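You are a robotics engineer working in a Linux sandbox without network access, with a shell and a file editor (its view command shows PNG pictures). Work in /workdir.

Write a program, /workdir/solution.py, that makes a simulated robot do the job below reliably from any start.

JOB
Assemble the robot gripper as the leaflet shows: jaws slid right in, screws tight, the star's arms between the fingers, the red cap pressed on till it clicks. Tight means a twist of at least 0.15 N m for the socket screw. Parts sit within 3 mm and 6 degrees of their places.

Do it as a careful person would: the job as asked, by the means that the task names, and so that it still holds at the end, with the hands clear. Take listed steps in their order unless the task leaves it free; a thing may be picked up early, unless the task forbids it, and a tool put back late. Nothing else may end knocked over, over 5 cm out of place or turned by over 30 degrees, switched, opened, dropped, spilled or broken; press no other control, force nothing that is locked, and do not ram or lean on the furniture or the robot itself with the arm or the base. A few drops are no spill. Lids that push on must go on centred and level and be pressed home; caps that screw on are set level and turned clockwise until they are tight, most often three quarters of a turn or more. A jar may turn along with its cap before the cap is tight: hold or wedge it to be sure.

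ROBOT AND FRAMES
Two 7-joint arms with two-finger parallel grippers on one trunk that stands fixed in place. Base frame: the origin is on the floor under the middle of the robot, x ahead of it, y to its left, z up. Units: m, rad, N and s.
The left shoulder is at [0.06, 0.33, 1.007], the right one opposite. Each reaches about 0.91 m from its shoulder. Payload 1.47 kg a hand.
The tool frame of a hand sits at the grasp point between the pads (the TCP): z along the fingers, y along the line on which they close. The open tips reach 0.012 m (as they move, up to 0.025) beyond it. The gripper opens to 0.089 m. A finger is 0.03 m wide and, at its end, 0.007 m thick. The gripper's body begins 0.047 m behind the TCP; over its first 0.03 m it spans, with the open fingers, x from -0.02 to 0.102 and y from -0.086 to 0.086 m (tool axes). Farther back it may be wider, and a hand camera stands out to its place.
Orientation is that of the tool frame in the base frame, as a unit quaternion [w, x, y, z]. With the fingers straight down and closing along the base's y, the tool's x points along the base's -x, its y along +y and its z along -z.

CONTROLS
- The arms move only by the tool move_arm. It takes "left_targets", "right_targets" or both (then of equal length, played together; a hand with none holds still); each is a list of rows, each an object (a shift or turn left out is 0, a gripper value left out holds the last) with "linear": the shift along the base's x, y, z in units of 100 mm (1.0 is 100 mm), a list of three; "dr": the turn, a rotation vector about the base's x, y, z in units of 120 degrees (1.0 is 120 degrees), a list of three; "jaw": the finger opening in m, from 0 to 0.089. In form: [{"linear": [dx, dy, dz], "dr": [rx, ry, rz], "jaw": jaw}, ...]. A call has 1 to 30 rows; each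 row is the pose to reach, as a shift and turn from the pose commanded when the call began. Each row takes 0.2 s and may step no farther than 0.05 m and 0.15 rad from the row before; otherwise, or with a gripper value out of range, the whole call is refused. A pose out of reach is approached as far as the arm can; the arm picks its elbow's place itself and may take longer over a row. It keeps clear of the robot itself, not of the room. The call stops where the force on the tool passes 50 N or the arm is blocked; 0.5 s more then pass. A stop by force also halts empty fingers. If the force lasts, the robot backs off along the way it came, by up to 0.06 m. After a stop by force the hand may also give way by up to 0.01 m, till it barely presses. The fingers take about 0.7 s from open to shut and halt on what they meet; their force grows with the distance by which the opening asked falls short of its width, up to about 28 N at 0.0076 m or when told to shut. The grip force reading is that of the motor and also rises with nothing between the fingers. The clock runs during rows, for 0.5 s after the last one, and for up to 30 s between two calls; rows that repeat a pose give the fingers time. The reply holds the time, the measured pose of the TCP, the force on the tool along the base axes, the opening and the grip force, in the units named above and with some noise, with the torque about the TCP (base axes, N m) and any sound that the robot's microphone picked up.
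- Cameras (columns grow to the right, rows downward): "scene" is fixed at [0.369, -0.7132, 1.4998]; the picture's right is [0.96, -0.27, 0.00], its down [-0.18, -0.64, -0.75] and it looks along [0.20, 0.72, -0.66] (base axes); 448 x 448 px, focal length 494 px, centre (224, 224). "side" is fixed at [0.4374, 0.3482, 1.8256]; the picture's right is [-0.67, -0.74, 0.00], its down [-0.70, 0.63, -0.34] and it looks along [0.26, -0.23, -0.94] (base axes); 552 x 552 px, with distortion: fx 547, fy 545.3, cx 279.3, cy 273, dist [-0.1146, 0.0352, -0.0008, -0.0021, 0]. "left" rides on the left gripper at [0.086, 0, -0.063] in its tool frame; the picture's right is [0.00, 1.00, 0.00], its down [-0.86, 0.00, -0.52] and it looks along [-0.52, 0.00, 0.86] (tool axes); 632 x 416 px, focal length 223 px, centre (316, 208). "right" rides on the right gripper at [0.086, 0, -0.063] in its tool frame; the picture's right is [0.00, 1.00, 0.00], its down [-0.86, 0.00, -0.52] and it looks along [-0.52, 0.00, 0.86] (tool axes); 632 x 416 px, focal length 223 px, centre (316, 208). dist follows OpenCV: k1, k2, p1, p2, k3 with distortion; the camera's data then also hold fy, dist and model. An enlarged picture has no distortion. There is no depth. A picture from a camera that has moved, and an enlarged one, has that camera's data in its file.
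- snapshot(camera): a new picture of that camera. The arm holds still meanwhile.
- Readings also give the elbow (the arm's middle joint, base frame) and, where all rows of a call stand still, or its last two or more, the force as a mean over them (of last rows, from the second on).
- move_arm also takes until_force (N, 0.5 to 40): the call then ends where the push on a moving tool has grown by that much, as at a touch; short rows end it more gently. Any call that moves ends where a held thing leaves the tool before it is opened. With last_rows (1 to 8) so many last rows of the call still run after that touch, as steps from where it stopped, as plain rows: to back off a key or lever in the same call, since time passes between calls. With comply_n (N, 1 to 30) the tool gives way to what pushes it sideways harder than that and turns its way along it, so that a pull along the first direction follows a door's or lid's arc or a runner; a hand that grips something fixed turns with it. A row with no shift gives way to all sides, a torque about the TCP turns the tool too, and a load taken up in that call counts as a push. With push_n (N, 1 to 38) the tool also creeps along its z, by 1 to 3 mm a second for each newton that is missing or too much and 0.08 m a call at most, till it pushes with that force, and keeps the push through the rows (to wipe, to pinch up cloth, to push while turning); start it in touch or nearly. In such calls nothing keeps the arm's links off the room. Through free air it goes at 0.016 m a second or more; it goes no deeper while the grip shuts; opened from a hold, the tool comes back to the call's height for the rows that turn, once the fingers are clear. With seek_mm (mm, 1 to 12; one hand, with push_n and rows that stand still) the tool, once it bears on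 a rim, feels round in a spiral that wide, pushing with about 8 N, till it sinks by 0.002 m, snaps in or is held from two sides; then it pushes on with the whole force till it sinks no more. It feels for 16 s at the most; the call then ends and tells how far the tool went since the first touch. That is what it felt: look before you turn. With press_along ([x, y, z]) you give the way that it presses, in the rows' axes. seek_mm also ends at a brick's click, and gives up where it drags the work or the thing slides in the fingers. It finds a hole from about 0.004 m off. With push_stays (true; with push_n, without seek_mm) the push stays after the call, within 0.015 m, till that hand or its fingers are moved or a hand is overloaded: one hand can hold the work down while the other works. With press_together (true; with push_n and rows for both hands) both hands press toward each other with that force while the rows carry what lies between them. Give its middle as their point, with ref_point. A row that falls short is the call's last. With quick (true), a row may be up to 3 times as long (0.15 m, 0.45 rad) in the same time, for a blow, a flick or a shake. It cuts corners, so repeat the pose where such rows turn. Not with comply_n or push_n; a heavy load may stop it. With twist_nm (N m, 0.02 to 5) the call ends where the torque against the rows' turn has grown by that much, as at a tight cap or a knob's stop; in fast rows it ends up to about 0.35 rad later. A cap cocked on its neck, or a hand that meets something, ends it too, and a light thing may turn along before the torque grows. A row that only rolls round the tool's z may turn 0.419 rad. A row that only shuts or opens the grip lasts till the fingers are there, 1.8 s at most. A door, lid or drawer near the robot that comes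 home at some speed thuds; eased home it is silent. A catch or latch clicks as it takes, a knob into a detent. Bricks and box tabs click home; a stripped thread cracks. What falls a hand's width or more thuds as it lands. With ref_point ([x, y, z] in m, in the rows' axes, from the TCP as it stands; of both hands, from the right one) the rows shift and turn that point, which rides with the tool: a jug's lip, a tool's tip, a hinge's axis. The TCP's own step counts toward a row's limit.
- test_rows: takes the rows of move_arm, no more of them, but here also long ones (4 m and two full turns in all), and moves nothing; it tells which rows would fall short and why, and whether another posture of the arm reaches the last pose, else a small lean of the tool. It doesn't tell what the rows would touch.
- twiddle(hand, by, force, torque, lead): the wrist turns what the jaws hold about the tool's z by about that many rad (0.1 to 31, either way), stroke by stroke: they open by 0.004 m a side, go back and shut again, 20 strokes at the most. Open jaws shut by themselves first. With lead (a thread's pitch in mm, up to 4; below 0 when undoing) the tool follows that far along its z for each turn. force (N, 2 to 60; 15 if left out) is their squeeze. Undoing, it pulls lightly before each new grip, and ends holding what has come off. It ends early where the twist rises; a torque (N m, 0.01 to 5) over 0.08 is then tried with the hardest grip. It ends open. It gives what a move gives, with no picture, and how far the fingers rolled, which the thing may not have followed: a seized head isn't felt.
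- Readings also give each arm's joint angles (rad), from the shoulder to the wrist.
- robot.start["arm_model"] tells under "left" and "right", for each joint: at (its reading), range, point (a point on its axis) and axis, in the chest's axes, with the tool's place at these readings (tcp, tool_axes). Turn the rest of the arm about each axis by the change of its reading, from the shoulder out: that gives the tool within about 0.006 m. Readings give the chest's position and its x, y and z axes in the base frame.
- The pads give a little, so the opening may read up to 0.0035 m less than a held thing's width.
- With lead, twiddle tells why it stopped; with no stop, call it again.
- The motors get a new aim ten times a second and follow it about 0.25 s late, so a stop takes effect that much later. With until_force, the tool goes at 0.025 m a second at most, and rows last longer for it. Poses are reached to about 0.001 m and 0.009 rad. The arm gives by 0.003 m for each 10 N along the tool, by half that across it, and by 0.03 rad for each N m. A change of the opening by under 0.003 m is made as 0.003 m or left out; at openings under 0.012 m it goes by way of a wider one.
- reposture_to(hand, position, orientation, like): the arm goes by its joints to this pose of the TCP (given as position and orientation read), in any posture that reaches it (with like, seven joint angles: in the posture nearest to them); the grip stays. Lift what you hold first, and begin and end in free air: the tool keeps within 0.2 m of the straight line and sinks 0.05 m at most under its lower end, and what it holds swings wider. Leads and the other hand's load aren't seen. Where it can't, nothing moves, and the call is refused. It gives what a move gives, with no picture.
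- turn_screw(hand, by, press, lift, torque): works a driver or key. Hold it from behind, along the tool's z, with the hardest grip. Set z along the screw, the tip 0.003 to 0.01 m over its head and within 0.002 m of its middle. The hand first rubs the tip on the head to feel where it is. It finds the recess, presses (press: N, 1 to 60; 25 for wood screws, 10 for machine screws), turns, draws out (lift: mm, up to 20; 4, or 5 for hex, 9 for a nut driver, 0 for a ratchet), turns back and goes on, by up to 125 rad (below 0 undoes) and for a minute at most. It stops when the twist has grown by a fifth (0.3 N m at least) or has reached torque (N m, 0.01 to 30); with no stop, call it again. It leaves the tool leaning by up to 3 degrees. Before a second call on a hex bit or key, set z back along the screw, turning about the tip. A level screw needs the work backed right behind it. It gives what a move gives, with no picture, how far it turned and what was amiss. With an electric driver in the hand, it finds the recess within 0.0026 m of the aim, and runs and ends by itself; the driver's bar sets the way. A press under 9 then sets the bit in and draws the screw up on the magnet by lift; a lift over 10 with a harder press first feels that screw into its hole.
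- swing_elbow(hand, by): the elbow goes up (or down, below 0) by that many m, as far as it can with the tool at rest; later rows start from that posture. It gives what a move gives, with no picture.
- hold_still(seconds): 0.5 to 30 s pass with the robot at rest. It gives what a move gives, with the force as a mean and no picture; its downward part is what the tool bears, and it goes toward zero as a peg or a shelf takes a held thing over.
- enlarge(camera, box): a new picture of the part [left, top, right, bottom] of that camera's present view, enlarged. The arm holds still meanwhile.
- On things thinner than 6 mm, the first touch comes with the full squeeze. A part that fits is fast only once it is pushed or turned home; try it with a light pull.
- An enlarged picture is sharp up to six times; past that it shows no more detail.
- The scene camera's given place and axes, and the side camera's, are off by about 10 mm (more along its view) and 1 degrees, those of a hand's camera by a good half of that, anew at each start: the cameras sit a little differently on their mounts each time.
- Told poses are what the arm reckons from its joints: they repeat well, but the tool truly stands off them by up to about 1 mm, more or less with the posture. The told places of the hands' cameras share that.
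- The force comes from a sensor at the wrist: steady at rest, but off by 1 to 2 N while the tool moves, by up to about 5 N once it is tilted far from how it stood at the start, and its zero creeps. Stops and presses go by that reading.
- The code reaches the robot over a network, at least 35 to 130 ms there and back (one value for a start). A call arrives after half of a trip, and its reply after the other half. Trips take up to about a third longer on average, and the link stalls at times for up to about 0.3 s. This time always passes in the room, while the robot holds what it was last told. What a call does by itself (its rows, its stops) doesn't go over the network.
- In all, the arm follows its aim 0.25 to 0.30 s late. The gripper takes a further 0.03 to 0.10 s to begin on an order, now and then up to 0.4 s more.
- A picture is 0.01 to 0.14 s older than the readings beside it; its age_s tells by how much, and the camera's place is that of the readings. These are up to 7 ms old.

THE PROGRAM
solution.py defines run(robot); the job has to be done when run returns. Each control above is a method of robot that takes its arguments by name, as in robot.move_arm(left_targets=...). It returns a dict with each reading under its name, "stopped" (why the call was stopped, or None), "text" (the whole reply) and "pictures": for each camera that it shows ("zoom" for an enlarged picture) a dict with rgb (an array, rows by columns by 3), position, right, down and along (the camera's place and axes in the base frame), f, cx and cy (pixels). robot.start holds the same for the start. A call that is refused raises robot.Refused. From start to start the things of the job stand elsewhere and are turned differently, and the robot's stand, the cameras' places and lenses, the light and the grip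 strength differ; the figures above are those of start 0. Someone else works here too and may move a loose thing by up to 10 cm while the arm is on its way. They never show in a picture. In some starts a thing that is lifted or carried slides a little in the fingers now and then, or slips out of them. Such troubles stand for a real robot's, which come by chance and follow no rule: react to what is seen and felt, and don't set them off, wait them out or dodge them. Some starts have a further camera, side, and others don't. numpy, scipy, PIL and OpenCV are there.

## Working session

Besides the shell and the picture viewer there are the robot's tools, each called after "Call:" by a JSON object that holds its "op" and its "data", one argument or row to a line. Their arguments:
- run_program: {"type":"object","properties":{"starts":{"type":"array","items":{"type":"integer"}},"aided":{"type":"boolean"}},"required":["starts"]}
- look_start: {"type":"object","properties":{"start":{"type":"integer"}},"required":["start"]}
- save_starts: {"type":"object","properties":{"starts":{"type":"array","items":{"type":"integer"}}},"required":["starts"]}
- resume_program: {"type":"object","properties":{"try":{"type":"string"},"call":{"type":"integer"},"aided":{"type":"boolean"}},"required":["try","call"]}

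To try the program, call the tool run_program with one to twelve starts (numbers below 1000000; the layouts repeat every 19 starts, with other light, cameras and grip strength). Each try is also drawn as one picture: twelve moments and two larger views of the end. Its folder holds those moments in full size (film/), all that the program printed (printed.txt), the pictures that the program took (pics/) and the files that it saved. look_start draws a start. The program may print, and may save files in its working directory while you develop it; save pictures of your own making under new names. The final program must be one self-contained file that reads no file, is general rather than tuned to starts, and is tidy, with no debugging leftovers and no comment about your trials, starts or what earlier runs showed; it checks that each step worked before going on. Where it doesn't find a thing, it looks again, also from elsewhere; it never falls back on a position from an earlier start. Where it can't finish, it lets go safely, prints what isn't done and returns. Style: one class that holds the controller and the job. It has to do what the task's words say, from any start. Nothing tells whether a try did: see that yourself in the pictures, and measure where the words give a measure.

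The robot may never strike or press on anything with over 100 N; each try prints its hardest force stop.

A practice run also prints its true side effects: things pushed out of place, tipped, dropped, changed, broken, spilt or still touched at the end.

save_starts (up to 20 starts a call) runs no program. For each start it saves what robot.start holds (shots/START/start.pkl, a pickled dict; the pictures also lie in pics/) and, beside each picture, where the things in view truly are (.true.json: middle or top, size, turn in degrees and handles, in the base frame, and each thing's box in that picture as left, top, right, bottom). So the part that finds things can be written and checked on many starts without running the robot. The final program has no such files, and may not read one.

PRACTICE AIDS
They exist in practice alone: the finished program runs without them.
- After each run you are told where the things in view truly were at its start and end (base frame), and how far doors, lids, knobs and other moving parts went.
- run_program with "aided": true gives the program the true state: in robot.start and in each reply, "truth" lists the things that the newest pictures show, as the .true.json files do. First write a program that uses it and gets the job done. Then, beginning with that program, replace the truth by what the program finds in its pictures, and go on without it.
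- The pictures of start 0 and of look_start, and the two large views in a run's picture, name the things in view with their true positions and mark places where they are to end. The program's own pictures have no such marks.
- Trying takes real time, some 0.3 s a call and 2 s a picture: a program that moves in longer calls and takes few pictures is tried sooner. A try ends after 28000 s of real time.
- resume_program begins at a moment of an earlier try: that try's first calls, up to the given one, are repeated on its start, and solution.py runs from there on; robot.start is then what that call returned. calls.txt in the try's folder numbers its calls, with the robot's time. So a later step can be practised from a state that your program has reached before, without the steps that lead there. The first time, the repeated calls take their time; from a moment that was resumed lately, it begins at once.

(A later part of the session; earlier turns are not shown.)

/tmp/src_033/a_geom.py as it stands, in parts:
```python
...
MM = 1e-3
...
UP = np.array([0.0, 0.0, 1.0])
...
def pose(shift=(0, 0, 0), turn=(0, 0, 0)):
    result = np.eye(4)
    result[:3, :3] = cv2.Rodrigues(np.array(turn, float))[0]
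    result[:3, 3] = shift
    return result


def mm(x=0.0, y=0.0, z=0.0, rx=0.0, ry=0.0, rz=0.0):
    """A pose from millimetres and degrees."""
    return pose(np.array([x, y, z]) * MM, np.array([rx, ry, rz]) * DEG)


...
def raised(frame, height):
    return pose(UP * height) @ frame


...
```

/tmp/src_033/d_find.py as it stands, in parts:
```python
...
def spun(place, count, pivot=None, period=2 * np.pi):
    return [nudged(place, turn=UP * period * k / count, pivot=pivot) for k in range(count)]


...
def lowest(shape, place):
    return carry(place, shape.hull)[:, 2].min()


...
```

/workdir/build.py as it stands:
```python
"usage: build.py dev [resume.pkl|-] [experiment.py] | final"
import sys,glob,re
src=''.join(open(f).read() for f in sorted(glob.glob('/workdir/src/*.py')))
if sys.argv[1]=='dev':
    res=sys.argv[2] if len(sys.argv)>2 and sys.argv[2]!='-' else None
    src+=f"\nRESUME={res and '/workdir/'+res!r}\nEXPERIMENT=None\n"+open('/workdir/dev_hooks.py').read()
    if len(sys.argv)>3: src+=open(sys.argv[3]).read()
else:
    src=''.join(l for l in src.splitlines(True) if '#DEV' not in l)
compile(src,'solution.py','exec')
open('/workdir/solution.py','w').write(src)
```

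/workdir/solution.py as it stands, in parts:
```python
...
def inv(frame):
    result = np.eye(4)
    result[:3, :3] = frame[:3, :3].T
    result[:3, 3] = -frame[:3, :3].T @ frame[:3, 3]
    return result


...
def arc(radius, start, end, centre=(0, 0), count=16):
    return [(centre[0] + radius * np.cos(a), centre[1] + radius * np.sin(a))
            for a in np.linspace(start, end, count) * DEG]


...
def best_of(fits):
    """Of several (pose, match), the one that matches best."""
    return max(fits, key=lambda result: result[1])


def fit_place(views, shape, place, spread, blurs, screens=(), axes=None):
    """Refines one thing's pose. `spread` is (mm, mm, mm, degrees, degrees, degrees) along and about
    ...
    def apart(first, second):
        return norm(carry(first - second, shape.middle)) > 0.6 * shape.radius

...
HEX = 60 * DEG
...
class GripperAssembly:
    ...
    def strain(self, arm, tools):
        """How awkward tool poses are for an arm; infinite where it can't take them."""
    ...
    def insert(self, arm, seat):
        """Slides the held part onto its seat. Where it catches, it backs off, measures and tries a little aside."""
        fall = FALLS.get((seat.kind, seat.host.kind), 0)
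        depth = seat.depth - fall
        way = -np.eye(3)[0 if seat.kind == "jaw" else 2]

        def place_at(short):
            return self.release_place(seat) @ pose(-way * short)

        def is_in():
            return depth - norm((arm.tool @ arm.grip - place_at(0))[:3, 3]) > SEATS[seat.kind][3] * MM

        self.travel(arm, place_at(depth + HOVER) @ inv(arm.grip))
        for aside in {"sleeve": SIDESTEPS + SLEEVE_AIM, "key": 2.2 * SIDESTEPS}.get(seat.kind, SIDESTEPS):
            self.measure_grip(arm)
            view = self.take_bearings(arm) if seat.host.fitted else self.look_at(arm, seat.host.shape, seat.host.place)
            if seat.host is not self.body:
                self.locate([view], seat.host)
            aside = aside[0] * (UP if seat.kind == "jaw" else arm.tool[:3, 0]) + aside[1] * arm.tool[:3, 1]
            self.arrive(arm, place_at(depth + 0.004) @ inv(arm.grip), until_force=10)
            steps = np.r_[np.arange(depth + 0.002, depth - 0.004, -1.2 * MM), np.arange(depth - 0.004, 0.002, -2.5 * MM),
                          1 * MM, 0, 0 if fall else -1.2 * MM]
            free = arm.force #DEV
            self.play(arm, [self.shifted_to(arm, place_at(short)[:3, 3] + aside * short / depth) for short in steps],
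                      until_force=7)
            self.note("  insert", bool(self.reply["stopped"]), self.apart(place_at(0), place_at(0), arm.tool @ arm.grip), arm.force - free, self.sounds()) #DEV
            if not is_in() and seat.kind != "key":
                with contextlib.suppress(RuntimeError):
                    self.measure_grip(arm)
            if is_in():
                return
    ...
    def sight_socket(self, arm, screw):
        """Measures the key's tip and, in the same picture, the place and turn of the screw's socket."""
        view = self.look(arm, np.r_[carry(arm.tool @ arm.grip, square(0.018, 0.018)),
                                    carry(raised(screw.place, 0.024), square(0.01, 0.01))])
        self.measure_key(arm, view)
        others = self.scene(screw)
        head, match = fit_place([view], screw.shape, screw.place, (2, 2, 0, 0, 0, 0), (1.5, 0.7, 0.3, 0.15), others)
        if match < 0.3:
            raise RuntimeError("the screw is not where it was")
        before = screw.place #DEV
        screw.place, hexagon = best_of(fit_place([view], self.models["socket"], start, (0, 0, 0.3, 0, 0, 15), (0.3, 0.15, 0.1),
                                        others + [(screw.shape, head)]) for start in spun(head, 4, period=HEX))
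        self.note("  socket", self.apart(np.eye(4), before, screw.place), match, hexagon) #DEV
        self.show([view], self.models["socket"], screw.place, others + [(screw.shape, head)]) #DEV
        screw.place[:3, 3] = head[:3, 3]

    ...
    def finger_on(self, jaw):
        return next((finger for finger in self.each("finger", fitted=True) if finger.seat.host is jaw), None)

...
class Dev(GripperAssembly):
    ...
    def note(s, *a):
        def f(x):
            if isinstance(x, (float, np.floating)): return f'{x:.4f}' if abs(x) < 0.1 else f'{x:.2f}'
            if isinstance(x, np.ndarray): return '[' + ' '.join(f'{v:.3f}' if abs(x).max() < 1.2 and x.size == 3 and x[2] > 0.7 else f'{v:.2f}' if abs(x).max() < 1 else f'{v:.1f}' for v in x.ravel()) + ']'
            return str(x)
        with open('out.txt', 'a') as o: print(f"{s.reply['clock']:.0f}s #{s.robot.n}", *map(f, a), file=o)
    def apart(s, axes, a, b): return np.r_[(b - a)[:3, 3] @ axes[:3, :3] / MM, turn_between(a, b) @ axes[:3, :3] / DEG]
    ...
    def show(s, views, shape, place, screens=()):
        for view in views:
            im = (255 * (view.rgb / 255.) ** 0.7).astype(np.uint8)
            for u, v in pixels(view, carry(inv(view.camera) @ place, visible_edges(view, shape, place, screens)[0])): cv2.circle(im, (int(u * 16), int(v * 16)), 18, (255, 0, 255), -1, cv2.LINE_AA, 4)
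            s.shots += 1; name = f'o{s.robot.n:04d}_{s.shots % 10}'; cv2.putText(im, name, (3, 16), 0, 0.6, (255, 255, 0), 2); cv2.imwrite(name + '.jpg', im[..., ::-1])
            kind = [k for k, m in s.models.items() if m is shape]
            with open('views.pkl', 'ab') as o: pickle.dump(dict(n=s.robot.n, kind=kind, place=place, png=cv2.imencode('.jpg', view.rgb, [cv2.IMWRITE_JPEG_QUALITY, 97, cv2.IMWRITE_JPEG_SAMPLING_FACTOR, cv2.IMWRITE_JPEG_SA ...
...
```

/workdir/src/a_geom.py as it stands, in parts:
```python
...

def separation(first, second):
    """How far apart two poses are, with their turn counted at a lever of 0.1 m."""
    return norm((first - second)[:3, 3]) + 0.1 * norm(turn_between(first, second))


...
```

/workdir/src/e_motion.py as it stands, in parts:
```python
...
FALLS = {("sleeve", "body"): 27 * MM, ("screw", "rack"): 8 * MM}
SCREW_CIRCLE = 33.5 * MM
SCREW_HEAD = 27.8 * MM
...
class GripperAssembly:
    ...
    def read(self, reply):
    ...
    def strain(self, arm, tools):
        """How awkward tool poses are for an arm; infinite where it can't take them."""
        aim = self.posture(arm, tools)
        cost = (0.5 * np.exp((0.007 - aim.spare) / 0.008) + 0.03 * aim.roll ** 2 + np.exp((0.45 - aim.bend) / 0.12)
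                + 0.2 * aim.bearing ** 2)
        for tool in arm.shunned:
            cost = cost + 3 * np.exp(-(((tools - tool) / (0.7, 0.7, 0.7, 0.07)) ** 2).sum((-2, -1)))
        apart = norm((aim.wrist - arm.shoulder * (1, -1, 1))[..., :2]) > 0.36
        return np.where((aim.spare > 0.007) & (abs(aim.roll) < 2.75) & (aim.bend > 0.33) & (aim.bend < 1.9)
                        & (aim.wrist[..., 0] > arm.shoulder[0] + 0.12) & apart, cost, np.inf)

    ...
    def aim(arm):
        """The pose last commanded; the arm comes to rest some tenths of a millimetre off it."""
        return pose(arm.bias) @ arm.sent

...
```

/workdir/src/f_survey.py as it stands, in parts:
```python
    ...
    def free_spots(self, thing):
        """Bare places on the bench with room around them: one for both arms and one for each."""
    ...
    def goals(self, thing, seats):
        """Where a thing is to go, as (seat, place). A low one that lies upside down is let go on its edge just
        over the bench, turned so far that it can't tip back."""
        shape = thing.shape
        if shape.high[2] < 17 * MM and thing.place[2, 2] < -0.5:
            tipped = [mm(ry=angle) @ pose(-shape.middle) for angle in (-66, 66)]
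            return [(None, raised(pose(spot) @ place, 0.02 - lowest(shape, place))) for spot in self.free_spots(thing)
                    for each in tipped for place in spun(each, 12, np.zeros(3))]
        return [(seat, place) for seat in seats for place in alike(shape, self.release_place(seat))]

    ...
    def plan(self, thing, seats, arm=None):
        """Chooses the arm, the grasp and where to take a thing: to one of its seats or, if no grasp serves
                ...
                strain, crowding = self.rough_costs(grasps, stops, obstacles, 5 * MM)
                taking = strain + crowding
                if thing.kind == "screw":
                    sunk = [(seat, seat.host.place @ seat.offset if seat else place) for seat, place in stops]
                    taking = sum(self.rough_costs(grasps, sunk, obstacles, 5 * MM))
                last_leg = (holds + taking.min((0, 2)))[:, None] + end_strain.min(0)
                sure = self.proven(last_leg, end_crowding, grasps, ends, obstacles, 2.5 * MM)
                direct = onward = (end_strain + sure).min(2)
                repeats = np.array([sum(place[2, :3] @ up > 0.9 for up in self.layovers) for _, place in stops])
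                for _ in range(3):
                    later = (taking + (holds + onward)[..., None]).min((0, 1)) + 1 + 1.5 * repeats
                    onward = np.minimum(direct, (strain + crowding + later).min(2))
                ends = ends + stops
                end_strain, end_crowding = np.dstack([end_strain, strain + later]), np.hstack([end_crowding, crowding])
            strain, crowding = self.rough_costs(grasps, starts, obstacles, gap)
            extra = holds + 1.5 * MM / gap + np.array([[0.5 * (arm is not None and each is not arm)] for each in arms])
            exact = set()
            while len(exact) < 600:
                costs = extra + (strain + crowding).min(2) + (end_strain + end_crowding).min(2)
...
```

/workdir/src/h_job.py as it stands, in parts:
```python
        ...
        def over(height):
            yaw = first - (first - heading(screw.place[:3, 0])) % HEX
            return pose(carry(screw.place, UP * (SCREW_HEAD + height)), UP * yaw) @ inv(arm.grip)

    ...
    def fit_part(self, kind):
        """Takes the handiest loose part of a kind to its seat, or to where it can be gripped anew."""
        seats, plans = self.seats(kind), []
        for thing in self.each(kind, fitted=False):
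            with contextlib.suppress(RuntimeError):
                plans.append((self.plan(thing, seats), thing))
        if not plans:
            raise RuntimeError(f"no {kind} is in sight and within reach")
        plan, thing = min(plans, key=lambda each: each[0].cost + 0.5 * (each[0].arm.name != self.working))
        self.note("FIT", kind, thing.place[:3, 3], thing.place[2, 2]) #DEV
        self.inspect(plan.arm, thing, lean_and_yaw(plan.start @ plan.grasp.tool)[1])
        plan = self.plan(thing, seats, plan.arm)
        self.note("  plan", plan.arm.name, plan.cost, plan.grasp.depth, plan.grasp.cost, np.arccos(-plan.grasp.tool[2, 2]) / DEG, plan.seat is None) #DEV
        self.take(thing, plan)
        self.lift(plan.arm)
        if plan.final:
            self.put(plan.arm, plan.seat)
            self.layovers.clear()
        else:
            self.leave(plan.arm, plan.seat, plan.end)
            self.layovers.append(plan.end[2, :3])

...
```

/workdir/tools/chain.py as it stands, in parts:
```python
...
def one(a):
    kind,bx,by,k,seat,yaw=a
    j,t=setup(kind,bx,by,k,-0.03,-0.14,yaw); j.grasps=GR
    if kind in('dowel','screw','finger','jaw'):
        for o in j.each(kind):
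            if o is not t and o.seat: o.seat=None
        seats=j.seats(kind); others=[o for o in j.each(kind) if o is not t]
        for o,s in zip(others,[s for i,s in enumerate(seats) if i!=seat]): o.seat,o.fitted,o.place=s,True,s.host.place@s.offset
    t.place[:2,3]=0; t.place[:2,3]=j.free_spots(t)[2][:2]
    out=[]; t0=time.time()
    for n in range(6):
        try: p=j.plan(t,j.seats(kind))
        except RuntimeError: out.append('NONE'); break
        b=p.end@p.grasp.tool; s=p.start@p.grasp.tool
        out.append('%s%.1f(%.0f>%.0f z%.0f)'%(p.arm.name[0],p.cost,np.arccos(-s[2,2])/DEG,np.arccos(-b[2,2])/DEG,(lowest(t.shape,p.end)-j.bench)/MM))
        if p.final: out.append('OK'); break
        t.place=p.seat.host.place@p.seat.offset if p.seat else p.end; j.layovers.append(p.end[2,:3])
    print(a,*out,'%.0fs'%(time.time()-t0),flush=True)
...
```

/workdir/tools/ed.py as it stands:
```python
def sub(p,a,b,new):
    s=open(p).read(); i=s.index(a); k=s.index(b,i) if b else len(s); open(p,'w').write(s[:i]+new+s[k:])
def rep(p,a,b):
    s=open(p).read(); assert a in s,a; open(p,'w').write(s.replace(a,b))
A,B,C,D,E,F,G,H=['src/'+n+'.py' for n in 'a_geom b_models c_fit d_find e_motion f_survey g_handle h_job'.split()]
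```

```bash
cd /workdir && python3 - <<'E'
exec(open('tools/ed.py').read())
rep(F,'''                repeats = np.array([sum(place[2, :3] @ up > 0.9 for up in self.layovers) for _, place in stops])
''','''                repeats = nearness(np.array([place for _, place in stops]), self.layovers, 1.4)
''')
rep(F,'+ 1 + 1.5 * repeats','+ 1 + 3 * repeats')
rep(H,'self.layovers.append(plan.end[2, :3])','self.layovers.append(plan.end)')
rep(E,'''                + 0.2 * aim.bearing ** 2)
        for tool in arm.shunned:
            cost = cost + 3 * np.exp(-(((tools - tool) / (0.7, 0.7, 0.7, 0.07)) ** 2).sum((-2, -1)))
''','''                + 0.2 * aim.bearing ** 2 + 3 * nearness(tools, arm.shunned, 0.7))
''')
rep(A,'''def separation(first''','''def nearness(poses, others, spread):
    """For each pose, how many of the others lie within about so many radians and tenths of a metre."""
    return sum(np.exp(-(((poses - other) * (1, 1, 1, 10) / spread) ** 2).sum((-2, -1))) for other in others)


def separation(first''')
rep('tools/chain.py','j.layovers.append(p.end[2,:3])','j.layovers.append(p.end)')
rep(F,'if shape.high[2] < 17 * MM and thing.place[2, 2] < -0.5:','if shape.high[2] < 29 * MM and not shape.flips and thing.place[2, 2] < -0.5:')
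rep(F,"A low one that lies upside down is let go on its edge just","A low one that is upside down is let go on its edge just")
E
python3 build.py dev; timeout 560 python3 tools/chain.py "[('jaw', 0.46, 0, 3, 1, 40),('finger', 0.46, 0, 4, 1, 40),('screw', 0.71, 0.05, 2, 0, 40)]" 2>&1 | grep -v ^state | cut -c1-200
```

```text
('finger', 0.46, 0, 4, 1, 40) r4.8(0>0 z0) r4.9(15>15 z0) r3.2(45>45 z97) OK 43s
('screw', 0.71, 0.05, 2, 0, 40) NONE 9s
('jaw', 0.46, 0, 3, 1, 40) r5.3(15>15 z0) r5.5(0>0 z0) l4.0(45>45 z0) l0.9(7>7 z66) OK 102s
```

```bash
cd /workdir && python3 - <<'E'
exec(open('tools/ed.py').read())
sub(F,'''        if shape.high[2] < 29 * MM''','''        return [(seat, place) for seat in seats''','''        if thing.kind in FLOPS and thing.place[2, 2] < -0.5:
            angle, height = FLOPS[thing.kind]
            tipped = [place for side in (-1, 1) for place in spun(mm(ry=side * angle) @ pose(-shape.middle), 12, 0 * UP)]
            return [(None, raised(pose(spot) @ place, height - lowest(shape, place)))
                    for spot in self.free_spots(thing) for place in tipped]
''')
rep(E,'''SCREW_CIRCLE =''','''# At what angle from the upright and how far over the bench a part that is upside down is let go to tip over.
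FLOPS = {"cover": (66, 20 * MM), "star": (66, 20 * MM), "cap": (66, 20 * MM), "screw": (125, 3 * MM)}
SCREW_CIRCLE =''')
E
python3 build.py dev; timeout 560 python3 tools/chain.py "[('screw', 0.46, 0, 2, 1, 40),('screw', 0.71, 0.05, 2, 0, 40),('cap', 0.71, 0.05, 2, 0, 40)]" 2>&1 | grep -v ^state | cut -c1-200; python3 -c "
for s in (23,27,22,25,20,29,36,31): print(s,s%19)"
```

```text
('screw', 0.71, 0.05, 2, 0, 40) r1.5(30>25 z3) r1.0(10>10 z3) r1.0(10>10 z3) r1.0(10>10 z3) r1.0(10>10 z3) r1.0(10>10 z3) 8s
('screw', 0.46, 0, 2, 1, 40) r1.5(30>25 z3) r1.1(10>10 z3) r1.0(10>10 z3) r1.0(10>10 z3) r1.0(10>10 z3) r1.0(10>10 z3) 9s
('cap', 0.71, 0.05, 2, 0, 40) r2.3(32>39 z20) r3.0(42>45 z142) OK 3s
23 4
27 8
22 3
25 6
20 1
29 10
36 17
31 12
```

```bash
cd /workdir && for s in 13 7; do grep CHECK runs/033_start$s/out.txt | sed -n '1p;$p'; done; python3 build.py final && awk 'length>120{print FILENAME": "FNR": "$0}' solution.py; python3 -m pyflakes solution.py 2>&1 | head; wc -l solution.py; sed -n 1,40p solution.py; cat build.py
```

```text
172s #68 CHECK step 12:37:17 cpu 45 MB 304
2147s #907 CHECK step 13:23:52 cpu 500 MB 363
163s #68 CHECK step 12:34:48 cpu 39 MB 302
2718s #1260 CHECK step 13:34:55 cpu 497 MB 430
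solution.py: 225:             cloud = [(x, y, z) for radius, z in rim for x, y in arc(radius, 0, 360, count=int(7 * radius / spacing) + 1)]
solution.py: 487:     return Record(solids=pads + bulk, points=np.r_[fine, rough], margins=np.repeat((0, 3 * MM), (len(fine), len(rough))))
solution.py: 950:     survey.inland = np.minimum(ndimage.distance_transform_edt(on_bench), 3 * ndimage.distance_transform_edt(survey.bare))
solution.py: 1341:         heights = ndimage.grey_dilation(heights, structure=-0.015 * np.array([3, 2, 1, 0, 0, 0, 1, 2, 3]), mode="nearest")
solution.py: 1545:             tipped = [place for side in (-1, 1) for place in spun(mm(ry=side * angle) @ pose(-shape.middle), 12, 0 * UP)]
solution.py: 1747:             swung = [pads @ mm(ry=pitch) @ inv(pads) @ expected for pitch in (0, -3, 3, -7, 7, -12, 12, -20, 20, -30, 30)]
solution.py: 1905:             steps = np.r_[np.arange(depth + 0.002, depth - 0.004, -1.2 * MM), np.arange(depth - 0.004, 0.002, -2.5 * MM),
solution.py: 1923:         runs = ndimage.label(np.isfinite(self.strain(arm, np.array([pose(over, UP * yaw) for yaw in yaws]) @ inv(grip))))[0]
solution.py: 1968:         screw.place, hexagon = best_of(fit_place([view], self.models["socket"], start, (0, 0, 0.3, 0, 0, 15), (0.3, 0.15, 0.1),
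solution.py: 2188:                   "cover": self.each("finger", fitted=True), "jaw": self.finger_on(thing), "dowel": self.finger_on(host)}
python3.13: No module named pyflakes
2296 solution.py
"""Assembles the three-jaw robot gripper that the leaflet shows.

Every thing on the bench has a solid model. The models' edges are fitted to the
hand cameras' pictures to calibrate the cameras, to find the parts, to measure how
a part sits in the fingers and to check it in its place. The same models keep the
hands clear when grasps are planned.
"""
import contextlib
import functools
import itertools
from types import SimpleNamespace as Record

import cv2
import numpy as np
from scipy import ndimage
from scipy.spatial import ConvexHull
from scipy.spatial.transform import Rotation

MM = 1e-3
DEG = np.pi / 180
UP = np.array([0.0, 0.0, 1.0])
HANDS = ("left", "right")


# ---------------------------------------------------------------- poses (4 x 4)

def pose(shift=(0, 0, 0), turn=(0, 0, 0)):
    result = np.eye(4)
    result[:3, :3] = cv2.Rodrigues(np.array(turn, float))[0]
    result[:3, 3] = shift
    return result


def mm(x=0.0, y=0.0, z=0.0, rx=0.0, ry=0.0, rz=0.0):
    """A pose from millimetres and degrees."""
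    return pose(np.array([x, y, z]) * MM, np.array([rx, ry, rz]) * DEG)


def inv(frame):
    result = np.eye(4)
"usage: build.py dev [resume.pkl|-] [experiment.py] | final"
import sys,glob,re
src=''.join(open(f).read() for f in sorted(glob.glob('/workdir/src/*.py')))
if sys.argv[1]=='dev':
    res=sys.argv[2] if len(sys.argv)>2 and sys.argv[2]!='-' else None
    src+=f"\nRESUME={res and '/workdir/'+res!r}\nEXPERIMENT=None\n"+open('/workdir/dev_hooks.py').read()
    if len(sys.argv)>3: src+=open(sys.argv[3]).read()
else:
    src=''.join(l for l in src.splitlines(True) if '#DEV' not in l)
compile(src,'solution.py','exec')
open('/workdir/solution.py','w').write(src)
```

```bash
cd /workdir && python3 - <<'E'
exec(open('tools/ed.py').read())
rep(A,'''            cloud = [(x, y, z) for radius, z in rim for x, y in arc(radius, 0, 360, count=int(7 * radius / spacing) + 1)]''',
'''            cloud = [(x, y, z) for radius, z in rim
                     for x, y in arc(radius, 0, 360, count=int(7 * radius / spacing) + 1)]''')
rep(B,'''    return Record(solids=pads + bulk, points=np.r_[fine, rough], margins=''','''    return Record(solids=pads + bulk, points=np.r_[fine, rough],
                  margins=''')
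rep(D,'''ndimage.distance_transform_edt(on_bench), 3 * ndimage''','''ndimage.distance_transform_edt(on_bench),
                               3 * ndimage''')
rep(E,'''        heights = ndimage.grey_dilation(heights, structure=-0.015 * np.array([3, 2, 1, 0, 0, 0, 1, 2, 3]), mode="nearest")''',
'''        ramps = -0.015 * np.array([3, 2, 1, 0, 0, 0, 1, 2, 3])
        heights = ndimage.grey_dilation(heights, structure=ramps, mode="nearest")''')
rep(F,'''            tipped = [place for side in (-1, 1) for place in spun(mm(ry=side * angle) @ pose(-shape.middle), 12, 0 * UP)]
            return [(None, raised(pose(spot) @ place, height - lowest(shape, place)))
                    for spot in self.free_spots(thing) for place in tipped]''',
'''            tipped = [mm(ry=side * angle) @ pose(-shape.middle) for side in (-1, 1)]
            return [(None, raised(pose(spot) @ place, height - lowest(shape, place))) for spot in self.free_spots(thing)
                    for each in tipped for place in spun(each, 12, np.zeros(3))]''')
rep(G,'''            swung = [pads @ mm(ry=pitch) @ inv(pads) @ expected for pitch in (0, -3, 3, -7, 7, -12, 12, -20, 20, -30, 30)]''',
'''            swung = [pads @ mm(ry=pitch) @ inv(pads) @ expected
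                     for pitch in (0, -3, 3, -7, 7, -12, 12, -20, 20, -30, 30)]''')
sub(G,'''            steps = np.r_[np.arange(depth + 0.002''','''            free = arm.force #DEV''','')
rep(G,'''        way = -np.eye(3)[0 if seat.kind == "jaw" else 2]
''','''        way = -np.eye(3)[0 if seat.kind == "jaw" else 2]
        steps = np.r_[np.arange(depth + 0.002, depth - 0.004, -1.2 * MM), np.arange(depth - 0.004, 0.002, -2.5 * MM),
                      1 * MM, 0, 0 if fall else -1.2 * MM]
''')
rep(H,'''        runs = ndimage.label(np.isfinite(self.strain(arm, np.array([pose(over, UP * yaw) for yaw in yaws]) @ inv(grip))))[0]''',
'''        tools = np.array([pose(over, UP * yaw) for yaw in yaws]) @ inv(grip)
        runs = ndimage.label(np.isfinite(self.strain(arm, tools)))[0]''')
sub(H,'''        screw.place, hexagon = best_of''','''        self.show([view], self.models["socket"]''','''        fits = [fit_place([view], self.models["socket"], start, (0, 0, 0.3, 0, 0, 15), (0.3, 0.15, 0.1),
                          others + [(screw.shape, head)]) for start in spun(head, 4, period=HEX)]
        screw.place = best_of(fits)[0]
        self.note("  socket", self.apart(np.eye(4), before, screw.place), match, best_of(fits)[1]) #DEV
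''')
rep(H,'''                  "cover": self.each("finger", fitted=True), "jaw": self.finger_on(thing), "dowel": self.finger_on(host)}''',
'''                  "cover": self.each("finger", fitted=True), "jaw": self.finger_on(thing),
                  "dowel": self.finger_on(host)}''')
E
python3 build.py final && awk 'length>120{print FNR": "$0}' solution.py
cat > tools/unused.py <<'E'
import ast,re
src=open('/workdir/solution.py').read(); t=ast.parse(src)
for n in ast.walk(t):
    if isinstance(n,ast.FunctionDef):
        if len(re.findall(r'\b'+n.name+r'\b',src))<2: print('unused def',n.name)
        st={x.id for x in ast.walk(n) if isinstance(x,ast.Name) and isinstance(x.ctx,ast.Store)}|{a.arg for a in n.args.args}
        ld={x.id for x in ast.walk(n) if isinstance(x,ast.Name) and isinstance(x.ctx,ast.Load)}
        if st-ld-{'_'}: print(n.name,st-ld-{'_'})
for n in t.body:
    if isinstance(n,ast.Assign):
        for x in ast.walk(n.targets[0]):
            if isinstance(x,ast.Name) and len(re.findall(r'\b'+x.id+r'\b',src))<2: print('unused const',x.id)
import builtins,symtable
g={s.get_name() for s in symtable.symtable(src,'s','exec').get_symbols() if s.is_assigned() or s.is_imported() or s.is_namespace()}|set(dir(builtins))
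def walk(T):
    for s in T.get_symbols():
        if s.is_global() and s.get_name() not in g: print('undefined',T.get_name(),s.get_name())
    for c in T.get_children(): walk(c)
walk(symtable.symtable(src,'s','exec'))
E
python3 tools/unused.py; python3 build.py dev
```

```text
unused def __init__
```

Call:
{"op": "run_program", "data": {
  "starts": [23,22,25,30,20,29,31,36]
}}

```text
start 23: the program ran to its end; ended at 3786 s after 1913 calls; force stops 0; side effects: none; picture: runs/034_start23/film.png
truly, at the start (base frame, m): bronze guide sleeve middle [0.757, 0.412, 0.752], turned -26.0 degrees; piston middle [0.831, 0.175, 0.796], turned -164.0 degrees; blue chip cover middle [0.565, 0.072, 0.748], turned 90.0 degrees; black base jaw middle [0.615, 0.221, 0.755], turned -30.0 degrees; dowel pin middle [0.736, -0.34, 0.751], turned -102.0 degrees; aluminium finger middle [0.73, 0.183, 0.771], turned 121.0 degrees; black base jaw middle [0.552, 0.295, 0.755], turned 107.0 degrees; dowel pin middle [0.739, -0.171, 0.751], turned -67.0 degrees; aluminium finger middle [0.773, 0.312, 0.771], turned -162.0 degrees; black base jaw middle [0.57, 0.415, 0.755], turned -126.0 degrees; dowel pin middle [0.492, 0.089, 0.751], turned 72.0 degrees; aluminium finger middle [0.718, 0.301, 0.771], turned -105.0 degrees; brass pusher star middle [0.714, -0.322, 0.747], turned -56.0 degrees; socket screw middle [0.615, -0.155, 0.758], turned -90.0 degrees; socket screw middle [0.615, -0.195, 0.758], turned -90.0 degrees; socket screw middle [0.615, -0.235, 0.758], turned -90.0 degrees
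truly, at the end (base frame, m): bronze guide sleeve middle [0.71, 0.049, 0.792], turned -60.0 degrees; piston middle [0.71, 0.049, 0.835], turned 141.0 degrees; blue chip cover middle [0.711, 0.049, 0.832], turned -1.0 degrees; black base jaw middle [0.69, 0.016, 0.821], turned -120.0 degrees; dowel pin middle [0.763, 0.05, 0.836], turned -19.0 degrees; aluminium finger middle [0.688, 0.011, 0.868], turned -121.0 degrees; black base jaw middle [0.749, 0.05, 0.821], turned -1.0 degrees; dowel pin middle [0.683, 0.004, 0.836], turned -88.0 degrees; aluminium finger middle [0.689, 0.086, 0.868], turned 120.0 degrees; black base jaw middle [0.691, 0.082, 0.821], turned 121.0 degrees; dowel pin middle [0.684, 0.094, 0.836], turned 85.0 degrees; aluminium finger middle [0.754, 0.05, 0.868], turned -4.0 degrees; brass pusher star middle [0.717, 0.038, 0.875], turned 30.0 degrees; socket screw middle [0.693, 0.02, 0.844], turned -57.0 degrees; socket screw middle [0.744, 0.05, 0.844], turned 48.0 degrees; socket screw middle [0.694, 0.078, 0.844], turned 153.0 degrees
Setback: the cover is not where it was
Setback: the screw is not where it was
Setback: the key can't be turned as it is held
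Setback: the key is not where it was
The gripper is assembled.

start 22: the program ran to its end; ended at 1900 s after 829 calls; force stops 0; side effects: none; picture: runs/034_start22/film.png
truly, at the start (base frame, m): bronze guide sleeve middle [0.394, 0.439, 0.752], turned -46.0 degrees; piston middle [0.675, 0.042, 0.796], turned 99.0 degrees; blue chip cover middle [0.356, 0.081, 0.748], turned 110.0 degrees; black base jaw middle [0.369, 0.156, 0.755], turned -156.0 degrees; dowel pin middle [0.389, -0.339, 0.745], turned 2.0 degrees; aluminium finger middle [0.618, 0.148, 0.771], turned -164.0 degrees; black base jaw middle [0.395, 0.223, 0.755], turned 118.0 degrees; dowel pin middle [0.529, -0.265, 0.751], turned -93.0 degrees; aluminium finger middle [0.593, 0.256, 0.771], turned 141.0 degrees; black base jaw middle [0.37, 0.306, 0.755], turned -119.0 degrees; dowel pin middle [0.375, 0.02, 0.751], turned -103.0 degrees; aluminium finger middle [0.484, 0.336, 0.771], turned -132.0 degrees; brass pusher star middle [0.49, -0.358, 0.747], turned -94.0 degrees; socket screw middle [0.415, -0.205, 0.758], turned -90.0 degrees; socket screw middle [0.415, -0.245, 0.758], turned -90.0 degrees; socket screw middle [0.415, -0.285, 0.758], turned -90.0 degrees
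truly, at the end (base frame, m): bronze guide sleeve middle [0.51, 0.0, 0.792], turned -129.0 degrees; piston middle [0.51, -0.001, 0.835], turned 96.0 degrees; blue chip cover middle [0.51, 0.0, 0.832], turned 117.0 degrees; black base jaw middle [0.549, 0.0, 0.821], turned -1.0 degrees; dowel pin middle [0.483, -0.046, 0.836], turned -48.0 degrees; aluminium finger middle [0.488, -0.038, 0.868], turned -119.0 degrees; black base jaw middle [0.49, 0.033, 0.821], turned 120.0 degrees; dowel pin middle [0.563, -0.001, 0.836], turned -87.0 degrees; aluminium finger middle [0.487, 0.037, 0.868], turned 120.0 degrees; black base jaw middle [0.49, -0.034, 0.821], turned -120.0 degrees; dowel pin middle [0.483, 0.045, 0.836], turned -80.0 degrees; aluminium finger middle [0.554, -0.001, 0.868], turned 0.0 degrees; brass pusher star middle [0.497, -0.001, 0.875], turned -90.0 degrees; socket screw middle [0.493, 0.028, 0.844], turned -37.0 degrees; socket screw middle [0.544, 0.0, 0.844], turned -27.0 degrees; socket screw middle [0.493, -0.03, 0.844], turned 100.0 degrees
The gripper is assembled.

start 25: the program ran to its end; ended at 2248 s after 1018 calls; force stops 0; side effects: none; picture: runs/034_start25/film.png
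truly, at the start (base frame, m): bronze guide sleeve middle [0.741, 0.01, 0.752], turned -46.0 degrees; piston middle [0.47, -0.053, 0.796], turned 119.0 degrees; blue chip cover middle [0.733, -0.197, 0.748], turned -40.0 degrees; black base jaw middle [0.441, 0.087, 0.755], turned -10.0 degrees; dowel pin middle [0.394, -0.09, 0.751], turned 57.0 degrees; aluminium finger middle [0.683, 0.089, 0.771], turned 15.0 degrees; black base jaw middle [0.514, 0.087, 0.755], turned 120.0 degrees; dowel pin middle [0.491, -0.116, 0.751], turned 173.0 degrees; aluminium finger middle [0.586, 0.114, 0.771], turned 136.0 degrees; black base jaw middle [0.538, 0.229, 0.755], turned -92.0 degrees; dowel pin middle [0.692, -0.507, 0.751], turned 92.0 degrees; aluminium finger middle [0.688, 0.204, 0.771], turned -108.0 degrees; brass pusher star middle [0.602, -0.475, 0.747], turned -92.0 degrees; socket screw middle [0.52, -0.262, 0.745], turned 170.0 degrees; socket screw middle [0.515, -0.345, 0.758], turned -90.0 degrees; socket screw middle [0.515, -0.385, 0.758], turned -90.0 degrees
truly, at the end (base frame, m): bronze guide sleeve middle [0.61, -0.1, 0.792], turned -111.0 degrees; piston middle [0.61, -0.1, 0.835], turned 115.0 degrees; blue chip cover middle [0.61, -0.101, 0.832], turned 15.0 degrees; black base jaw middle [0.591, -0.067, 0.821], turned 119.0 degrees; dowel pin middle [0.583, -0.146, 0.836], turned -23.0 degrees; aluminium finger middle [0.654, -0.101, 0.868], turned -2.0 degrees; black base jaw middle [0.649, -0.1, 0.821], turned -1.0 degrees; dowel pin middle [0.583, -0.054, 0.836], turned 176.0 degrees; aluminium finger middle [0.587, -0.138, 0.868], turned -117.0 degrees; black base jaw middle [0.59, -0.134, 0.821], turned -120.0 degrees; dowel pin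 middle [0.663, -0.101, 0.836], turned 114.0 degrees; aluminium finger middle [0.588, -0.062, 0.868], turned 119.0 degrees; brass pusher star middle [0.598, -0.101, 0.875], turned -90.0 degrees; socket screw middle [0.593, -0.071, 0.844], turned -112.0 degrees; socket screw middle [0.593, -0.129, 0.844], turned 54.0 degrees; socket screw middle [0.644, -0.1, 0.844], turned 2.0 degrees
Setback: the jaw is not where it was
Setback: the jaw slipped out of the fingers
Setback: the jaw slipped out of the fingers
Setback: the star slipped out of the fingers
The gripper is assembled.

start 30: the program ran to its end; ended at 2424 s after 1155 calls; force stops 0; side effects: none; picture: runs/034_start30/film.png
truly, at the start (base frame, m): bronze guide sleeve middle [0.59, 0.179, 0.752], turned -99.0 degrees; piston middle [0.54, 0.035, 0.796], turned 142.0 degrees; blue chip cover middle [0.765, 0.163, 0.748], turned -103.0 degrees; black base jaw middle [0.596, 0.243, 0.755], turned -6.0 degrees; dowel pin middle [0.535, -0.089, 0.751], turned -134.0 degrees; aluminium finger middle [0.68, 0.247, 0.771], turned 31.0 degrees; black base jaw middle [0.492, 0.232, 0.755], turned 87.0 degrees; dowel pin middle [0.464, -0.129, 0.751], turned 62.0 degrees; aluminium finger middle [0.766, 0.272, 0.771], turned 84.0 degrees; black base jaw middle [0.527, 0.307, 0.755], turned -107.0 degrees; dowel pin middle [0.759, -0.079, 0.751], turned 153.0 degrees; aluminium finger middle [0.692, 0.429, 0.771], turned -101.0 degrees; brass pusher star middle [0.653, -0.29, 0.747], turned -10.0 degrees; socket screw middle [0.55, -0.135, 0.758], turned -71.0 degrees; socket screw middle [0.565, -0.195, 0.758], turned -90.0 degrees; socket screw middle [0.565, -0.235, 0.758],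 turned -90.0 degrees
truly, at the end (base frame, m): bronze guide sleeve middle [0.66, 0.049, 0.792], turned -116.0 degrees; piston middle [0.661, 0.049, 0.835], turned 137.0 degrees; blue chip cover middle [0.661, 0.049, 0.832], turned -138.0 degrees; black base jaw middle [0.641, 0.016, 0.821], turned -121.0 degrees; dowel pin middle [0.634, 0.095, 0.836], turned -123.0 degrees; aluminium finger middle [0.638, 0.011, 0.868], turned -122.0 degrees; black base jaw middle [0.699, 0.05, 0.821], turned 1.0 degrees; dowel pin middle [0.633, 0.004, 0.836], turned 61.0 degrees; aluminium finger middle [0.704, 0.05, 0.868], turned 0.0 degrees; black base jaw middle [0.641, 0.082, 0.821], turned 119.0 degrees; dowel pin middle [0.713, 0.05, 0.836], turned 131.0 degrees; aluminium finger middle [0.639, 0.087, 0.868], turned 120.0 degrees; brass pusher star middle [0.649, 0.049, 0.875], turned -90.0 degrees; socket screw middle [0.694, 0.05, 0.844], turned 104.0 degrees; socket screw middle [0.644, 0.078, 0.844], turned 174.0 degrees; socket screw middle [0.643, 0.021, 0.844], turned 46.0 degrees
Setback: it found no way there; nothing moved
The gripper is assembled.

start 20: the program ran to its end; ended at 1710 s after 836 calls; force stops 0; side effects: none; picture: runs/034_start20/film.png
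truly, at the start (base frame, m): bronze guide sleeve middle [0.789, 0.152, 0.752], turned 42.0 degrees; piston middle [0.703, 0.369, 0.796], turned -75.0 degrees; blue chip cover middle [0.511, -0.112, 0.748], turned -59.0 degrees; black base jaw middle [0.489, 0.099, 0.755], turned -37.0 degrees; dowel pin middle [0.658, 0.035, 0.751], turned 79.0 degrees; aluminium finger middle [0.532, 0.03, 0.771], turned 8.0 degrees; black base jaw middle [0.489, 0.223, 0.755], turned 88.0 degrees; dowel pin middle [0.665, -0.154, 0.751], turned 120.0 degrees; aluminium finger middle [0.62, 0.135, 0.771], turned 106.0 degrees; black base jaw middle [0.55, 0.347, 0.755], turned -133.0 degrees; dowel pin middle [0.752, -0.228, 0.751], turned -33.0 degrees; aluminium finger middle [0.721, 0.259, 0.771], turned -113.0 degrees; brass pusher star middle [0.657, -0.404, 0.747], turned -93.0 degrees; socket screw middle [0.565, -0.255, 0.758], turned -90.0 degrees; socket screw middle [0.565, -0.295, 0.758], turned -90.0 degrees; socket screw middle [0.565, -0.335, 0.758], turned -90.0 degrees
truly, at the end (base frame, m): bronze guide sleeve middle [0.66, -0.05, 0.792], turned -22.0 degrees; piston middle [0.659, -0.05, 0.835], turned -141.0 degrees; blue chip cover middle [0.659, -0.051, 0.832], turned -101.0 degrees; black base jaw middle [0.64, -0.084, 0.821], turned -120.0 degrees; dowel pin middle [0.712, -0.05, 0.836], turned 29.0 degrees; aluminium finger middle [0.639, -0.012, 0.868], turned 119.0 degrees; black base jaw middle [0.698, -0.05, 0.821], turned -1.0 degrees; dowel pin middle [0.633, -0.097, 0.836], turned -165.0 degrees; aluminium finger middle [0.703, -0.05, 0.868], turned 1.0 degrees; black base jaw middle [0.641, -0.017, 0.821], turned 119.0 degrees; dowel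 pin middle [0.634, -0.004, 0.836], turned 66.0 degrees; aluminium finger middle [0.637, -0.089, 0.868], turned -119.0 degrees; brass pusher star middle [0.647, -0.051, 0.875], turned -90.0 degrees; socket screw middle [0.643, -0.021, 0.844], turned -75.0 degrees; socket screw middle [0.693, -0.05, 0.844], turned -15.0 degrees; socket screw middle [0.643, -0.08, 0.844], turned 59.0 degrees
The gripper is assembled.

start 29: the program ran to its end; ended at 1930 s after 892 calls; force stops 0; side effects: none; picture: runs/034_start29/film.png
truly, at the start (base frame, m): bronze guide sleeve middle [0.745, 0.148, 0.752], turned 53.0 degrees; piston middle [0.635, 0.007, 0.796], turned 59.0 degrees; blue chip cover middle [0.361, -0.355, 0.748], turned -81.0 degrees; black base jaw middle [0.43, 0.018, 0.755], turned -24.0 degrees; dowel pin middle [0.587, -0.592, 0.751], turned -105.0 degrees; aluminium finger middle [0.507, 0.061, 0.771], turned 35.0 degrees; black base jaw middle [0.423, 0.115, 0.755], turned 84.0 degrees; dowel pin middle [0.581, -0.322, 0.751], turned 114.0 degrees; aluminium finger middle [0.612, 0.12, 0.771], turned -12.0 degrees; black base jaw middle [0.434, 0.198, 0.755], turned -133.0 degrees; dowel pin middle [0.434, -0.155, 0.751], turned -62.0 degrees; aluminium finger middle [0.635, 0.226, 0.771], turned -48.0 degrees; brass pusher star middle [0.57, -0.546, 0.747], turned -94.0 degrees; socket screw middle [0.465, -0.355, 0.758], turned -90.0 degrees; socket screw middle [0.465, -0.395, 0.758], turned -90.0 degrees; socket screw middle [0.465, -0.435, 0.758], turned -90.0 degrees
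truly, at the end (base frame, m): bronze guide sleeve middle [0.559, -0.15, 0.792], turned 84.0 degrees; piston middle [0.559, -0.15, 0.835], turned 45.0 degrees; blue chip cover middle [0.559, -0.15, 0.832], turned -100.0 degrees; black base jaw middle [0.54, -0.116, 0.821], turned 119.0 degrees; dowel pin middle [0.612, -0.15, 0.836], turned -66.0 degrees; aluminium finger middle [0.604, -0.15, 0.868], turned -2.0 degrees; black base jaw middle [0.598, -0.15, 0.821], turned 0.0 degrees; dowel pin middle [0.533, -0.196, 0.836], turned 122.0 degrees; aluminium finger middle [0.537, -0.188, 0.868], turned -119.0 degrees; black base jaw middle [0.54, -0.184, 0.821], turned -120.0 degrees; dowel pin middle [0.533, -0.103, 0.836], turned -115.0 degrees; aluminium finger middle [0.538, -0.111, 0.868], turned 119.0 degrees; brass pusher star middle [0.565, -0.161, 0.875], turned 30.0 degrees; socket screw middle [0.543, -0.179, 0.844], turned 92.0 degrees; socket screw middle [0.593, -0.15, 0.844], turned -71.0 degrees; socket screw middle [0.543, -0.12, 0.844], turned -35.0 degrees
Setback: the cover is not where it was
The gripper is assembled.

start 31: the program ran to its end; ended at 1733 s after 810 calls; force stops 0; side effects: none; picture: runs/034_start31/film.png
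truly, at the start (base frame, m): bronze guide sleeve middle [0.744, 0.316, 0.752], turned 122.0 degrees; piston middle [0.699, 0.147, 0.796], turned -111.0 degrees; blue chip cover middle [0.721, 0.008, 0.748], turned 130.0 degrees; black base jaw middle [0.482, 0.055, 0.755], turned 3.0 degrees; dowel pin middle [0.555, 0.052, 0.751], turned -32.0 degrees; aluminium finger middle [0.623, 0.153, 0.771], turned 24.0 degrees; black base jaw middle [0.5, 0.118, 0.755], turned 147.0 degrees; dowel pin middle [0.669, -0.324, 0.751], turned -125.0 degrees; aluminium finger middle [0.645, 0.084, 0.771], turned 148.0 degrees; black base jaw middle [0.537, 0.256, 0.755], turned -85.0 degrees; dowel pin middle [0.622, -0.117, 0.763], turned -81.0 degrees; aluminium finger middle [0.615, 0.28, 0.771], turned 10.0 degrees; brass pusher star middle [0.598, -0.432, 0.747], turned -121.0 degrees; socket screw middle [0.515, -0.255, 0.758], turned -90.0 degrees; socket screw middle [0.515, -0.295, 0.758], turned -90.0 degrees; socket screw middle [0.515, -0.335, 0.758], turned -90.0 degrees
truly, at the end (base frame, m): bronze guide sleeve middle [0.61, -0.05, 0.792], turned 98.0 degrees; piston middle [0.61, -0.051, 0.835], turned -128.0 degrees; blue chip cover middle [0.61, -0.051, 0.832], turned 146.0 degrees; black base jaw middle [0.59, -0.084, 0.821], turned -120.0 degrees; dowel pin middle [0.663, -0.05, 0.836], turned -76.0 degrees; aluminium finger middle [0.654, -0.05, 0.868], turned 0.0 degrees; black base jaw middle [0.59, -0.017, 0.821], turned 119.0 degrees; dowel pin middle [0.583, -0.097, 0.836], turned -88.0 degrees; aluminium finger middle [0.588, -0.012, 0.868], turned 119.0 degrees; black base jaw middle [0.648, -0.05, 0.821], turned 0.0 degrees; aluminium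 finger middle [0.587, -0.089, 0.868], turned -121.0 degrees; brass pusher star middle [0.597, -0.05, 0.875], turned -90.0 degrees; socket screw middle [0.643, -0.05, 0.844], turned -13.0 degrees; socket screw middle [0.593, -0.08, 0.844], turned 43.0 degrees; socket screw middle [0.593, -0.021, 0.844], turned -59.0 degrees; red retaining cap middle [0.61, -0.051, 0.89], turned -112.0 degrees
Setback: the star is not where it was
The gripper is assembled.

start 36: the program ran to its end; ended at 1771 s after 823 calls; force stops 0; side effects: none; picture: runs/034_start36/film.png
truly, at the start (base frame, m): bronze guide sleeve middle [0.615, 0.28, 0.752], turned -81.0 degrees; piston middle [0.438, 0.066, 0.796], turned -11.0 degrees; blue chip cover middle [0.497, -0.172, 0.748], turned -92.0 degrees; black base jaw middle [0.432, 0.146, 0.755], turned -6.0 degrees; dowel pin middle [0.426, -0.404, 0.751], turned -35.0 degrees; aluminium finger middle [0.658, 0.1, 0.771], turned -20.0 degrees; black base jaw middle [0.449, 0.212, 0.755], turned 147.0 degrees; dowel pin middle [0.504, -0.416, 0.751], turned -41.0 degrees; aluminium finger middle [0.581, 0.214, 0.771], turned 129.0 degrees; black base jaw middle [0.486, 0.286, 0.755], turned -86.0 degrees; dowel pin middle [0.597, -0.486, 0.751], turned -89.0 degrees; aluminium finger middle [0.549, 0.309, 0.771], turned -121.0 degrees; brass pusher star middle [0.562, -0.377, 0.747], turned 86.0 degrees; socket screw middle [0.465, -0.255, 0.758], turned -90.0 degrees; socket screw middle [0.465, -0.295, 0.758], turned -90.0 degrees; socket screw middle [0.465, -0.335, 0.758], turned -90.0 degrees
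truly, at the end (base frame, m): bronze guide sleeve middle [0.56, -0.05, 0.792], turned -104.0 degrees; piston middle [0.56, -0.05, 0.835], turned -7.0 degrees; blue chip cover middle [0.56, -0.05, 0.832], turned -80.0 degrees; black base jaw middle [0.598, -0.05, 0.821], turned 0.0 degrees; aluminium finger middle [0.604, -0.05, 0.868], turned 1.0 degrees; black base jaw middle [0.54, -0.017, 0.821], turned 120.0 degrees; dowel pin middle [0.533, -0.004, 0.836], turned 36.0 degrees; aluminium finger middle [0.538, -0.012, 0.868], turned 121.0 degrees; black base jaw middle [0.54, -0.083, 0.821], turned -120.0 degrees; aluminium finger middle [0.538, -0.088, 0.868], turned -120.0 degrees; brass pusher star middle [0.566, -0.039, 0.875], turned 150.0 degrees; socket screw middle [0.593, -0.05, 0.844], turned 47.0 degrees; socket screw middle [0.543, -0.079, 0.844], turned 47.0 degrees; socket screw middle [0.543, -0.021, 0.844], turned -67.0 degrees; red retaining cap middle [0.56, -0.05, 0.89], turned -121.0 degrees; tee handle hex key middle [0.665, -0.326, 0.807], turned -90.0 degrees
The gripper is assembled.
```

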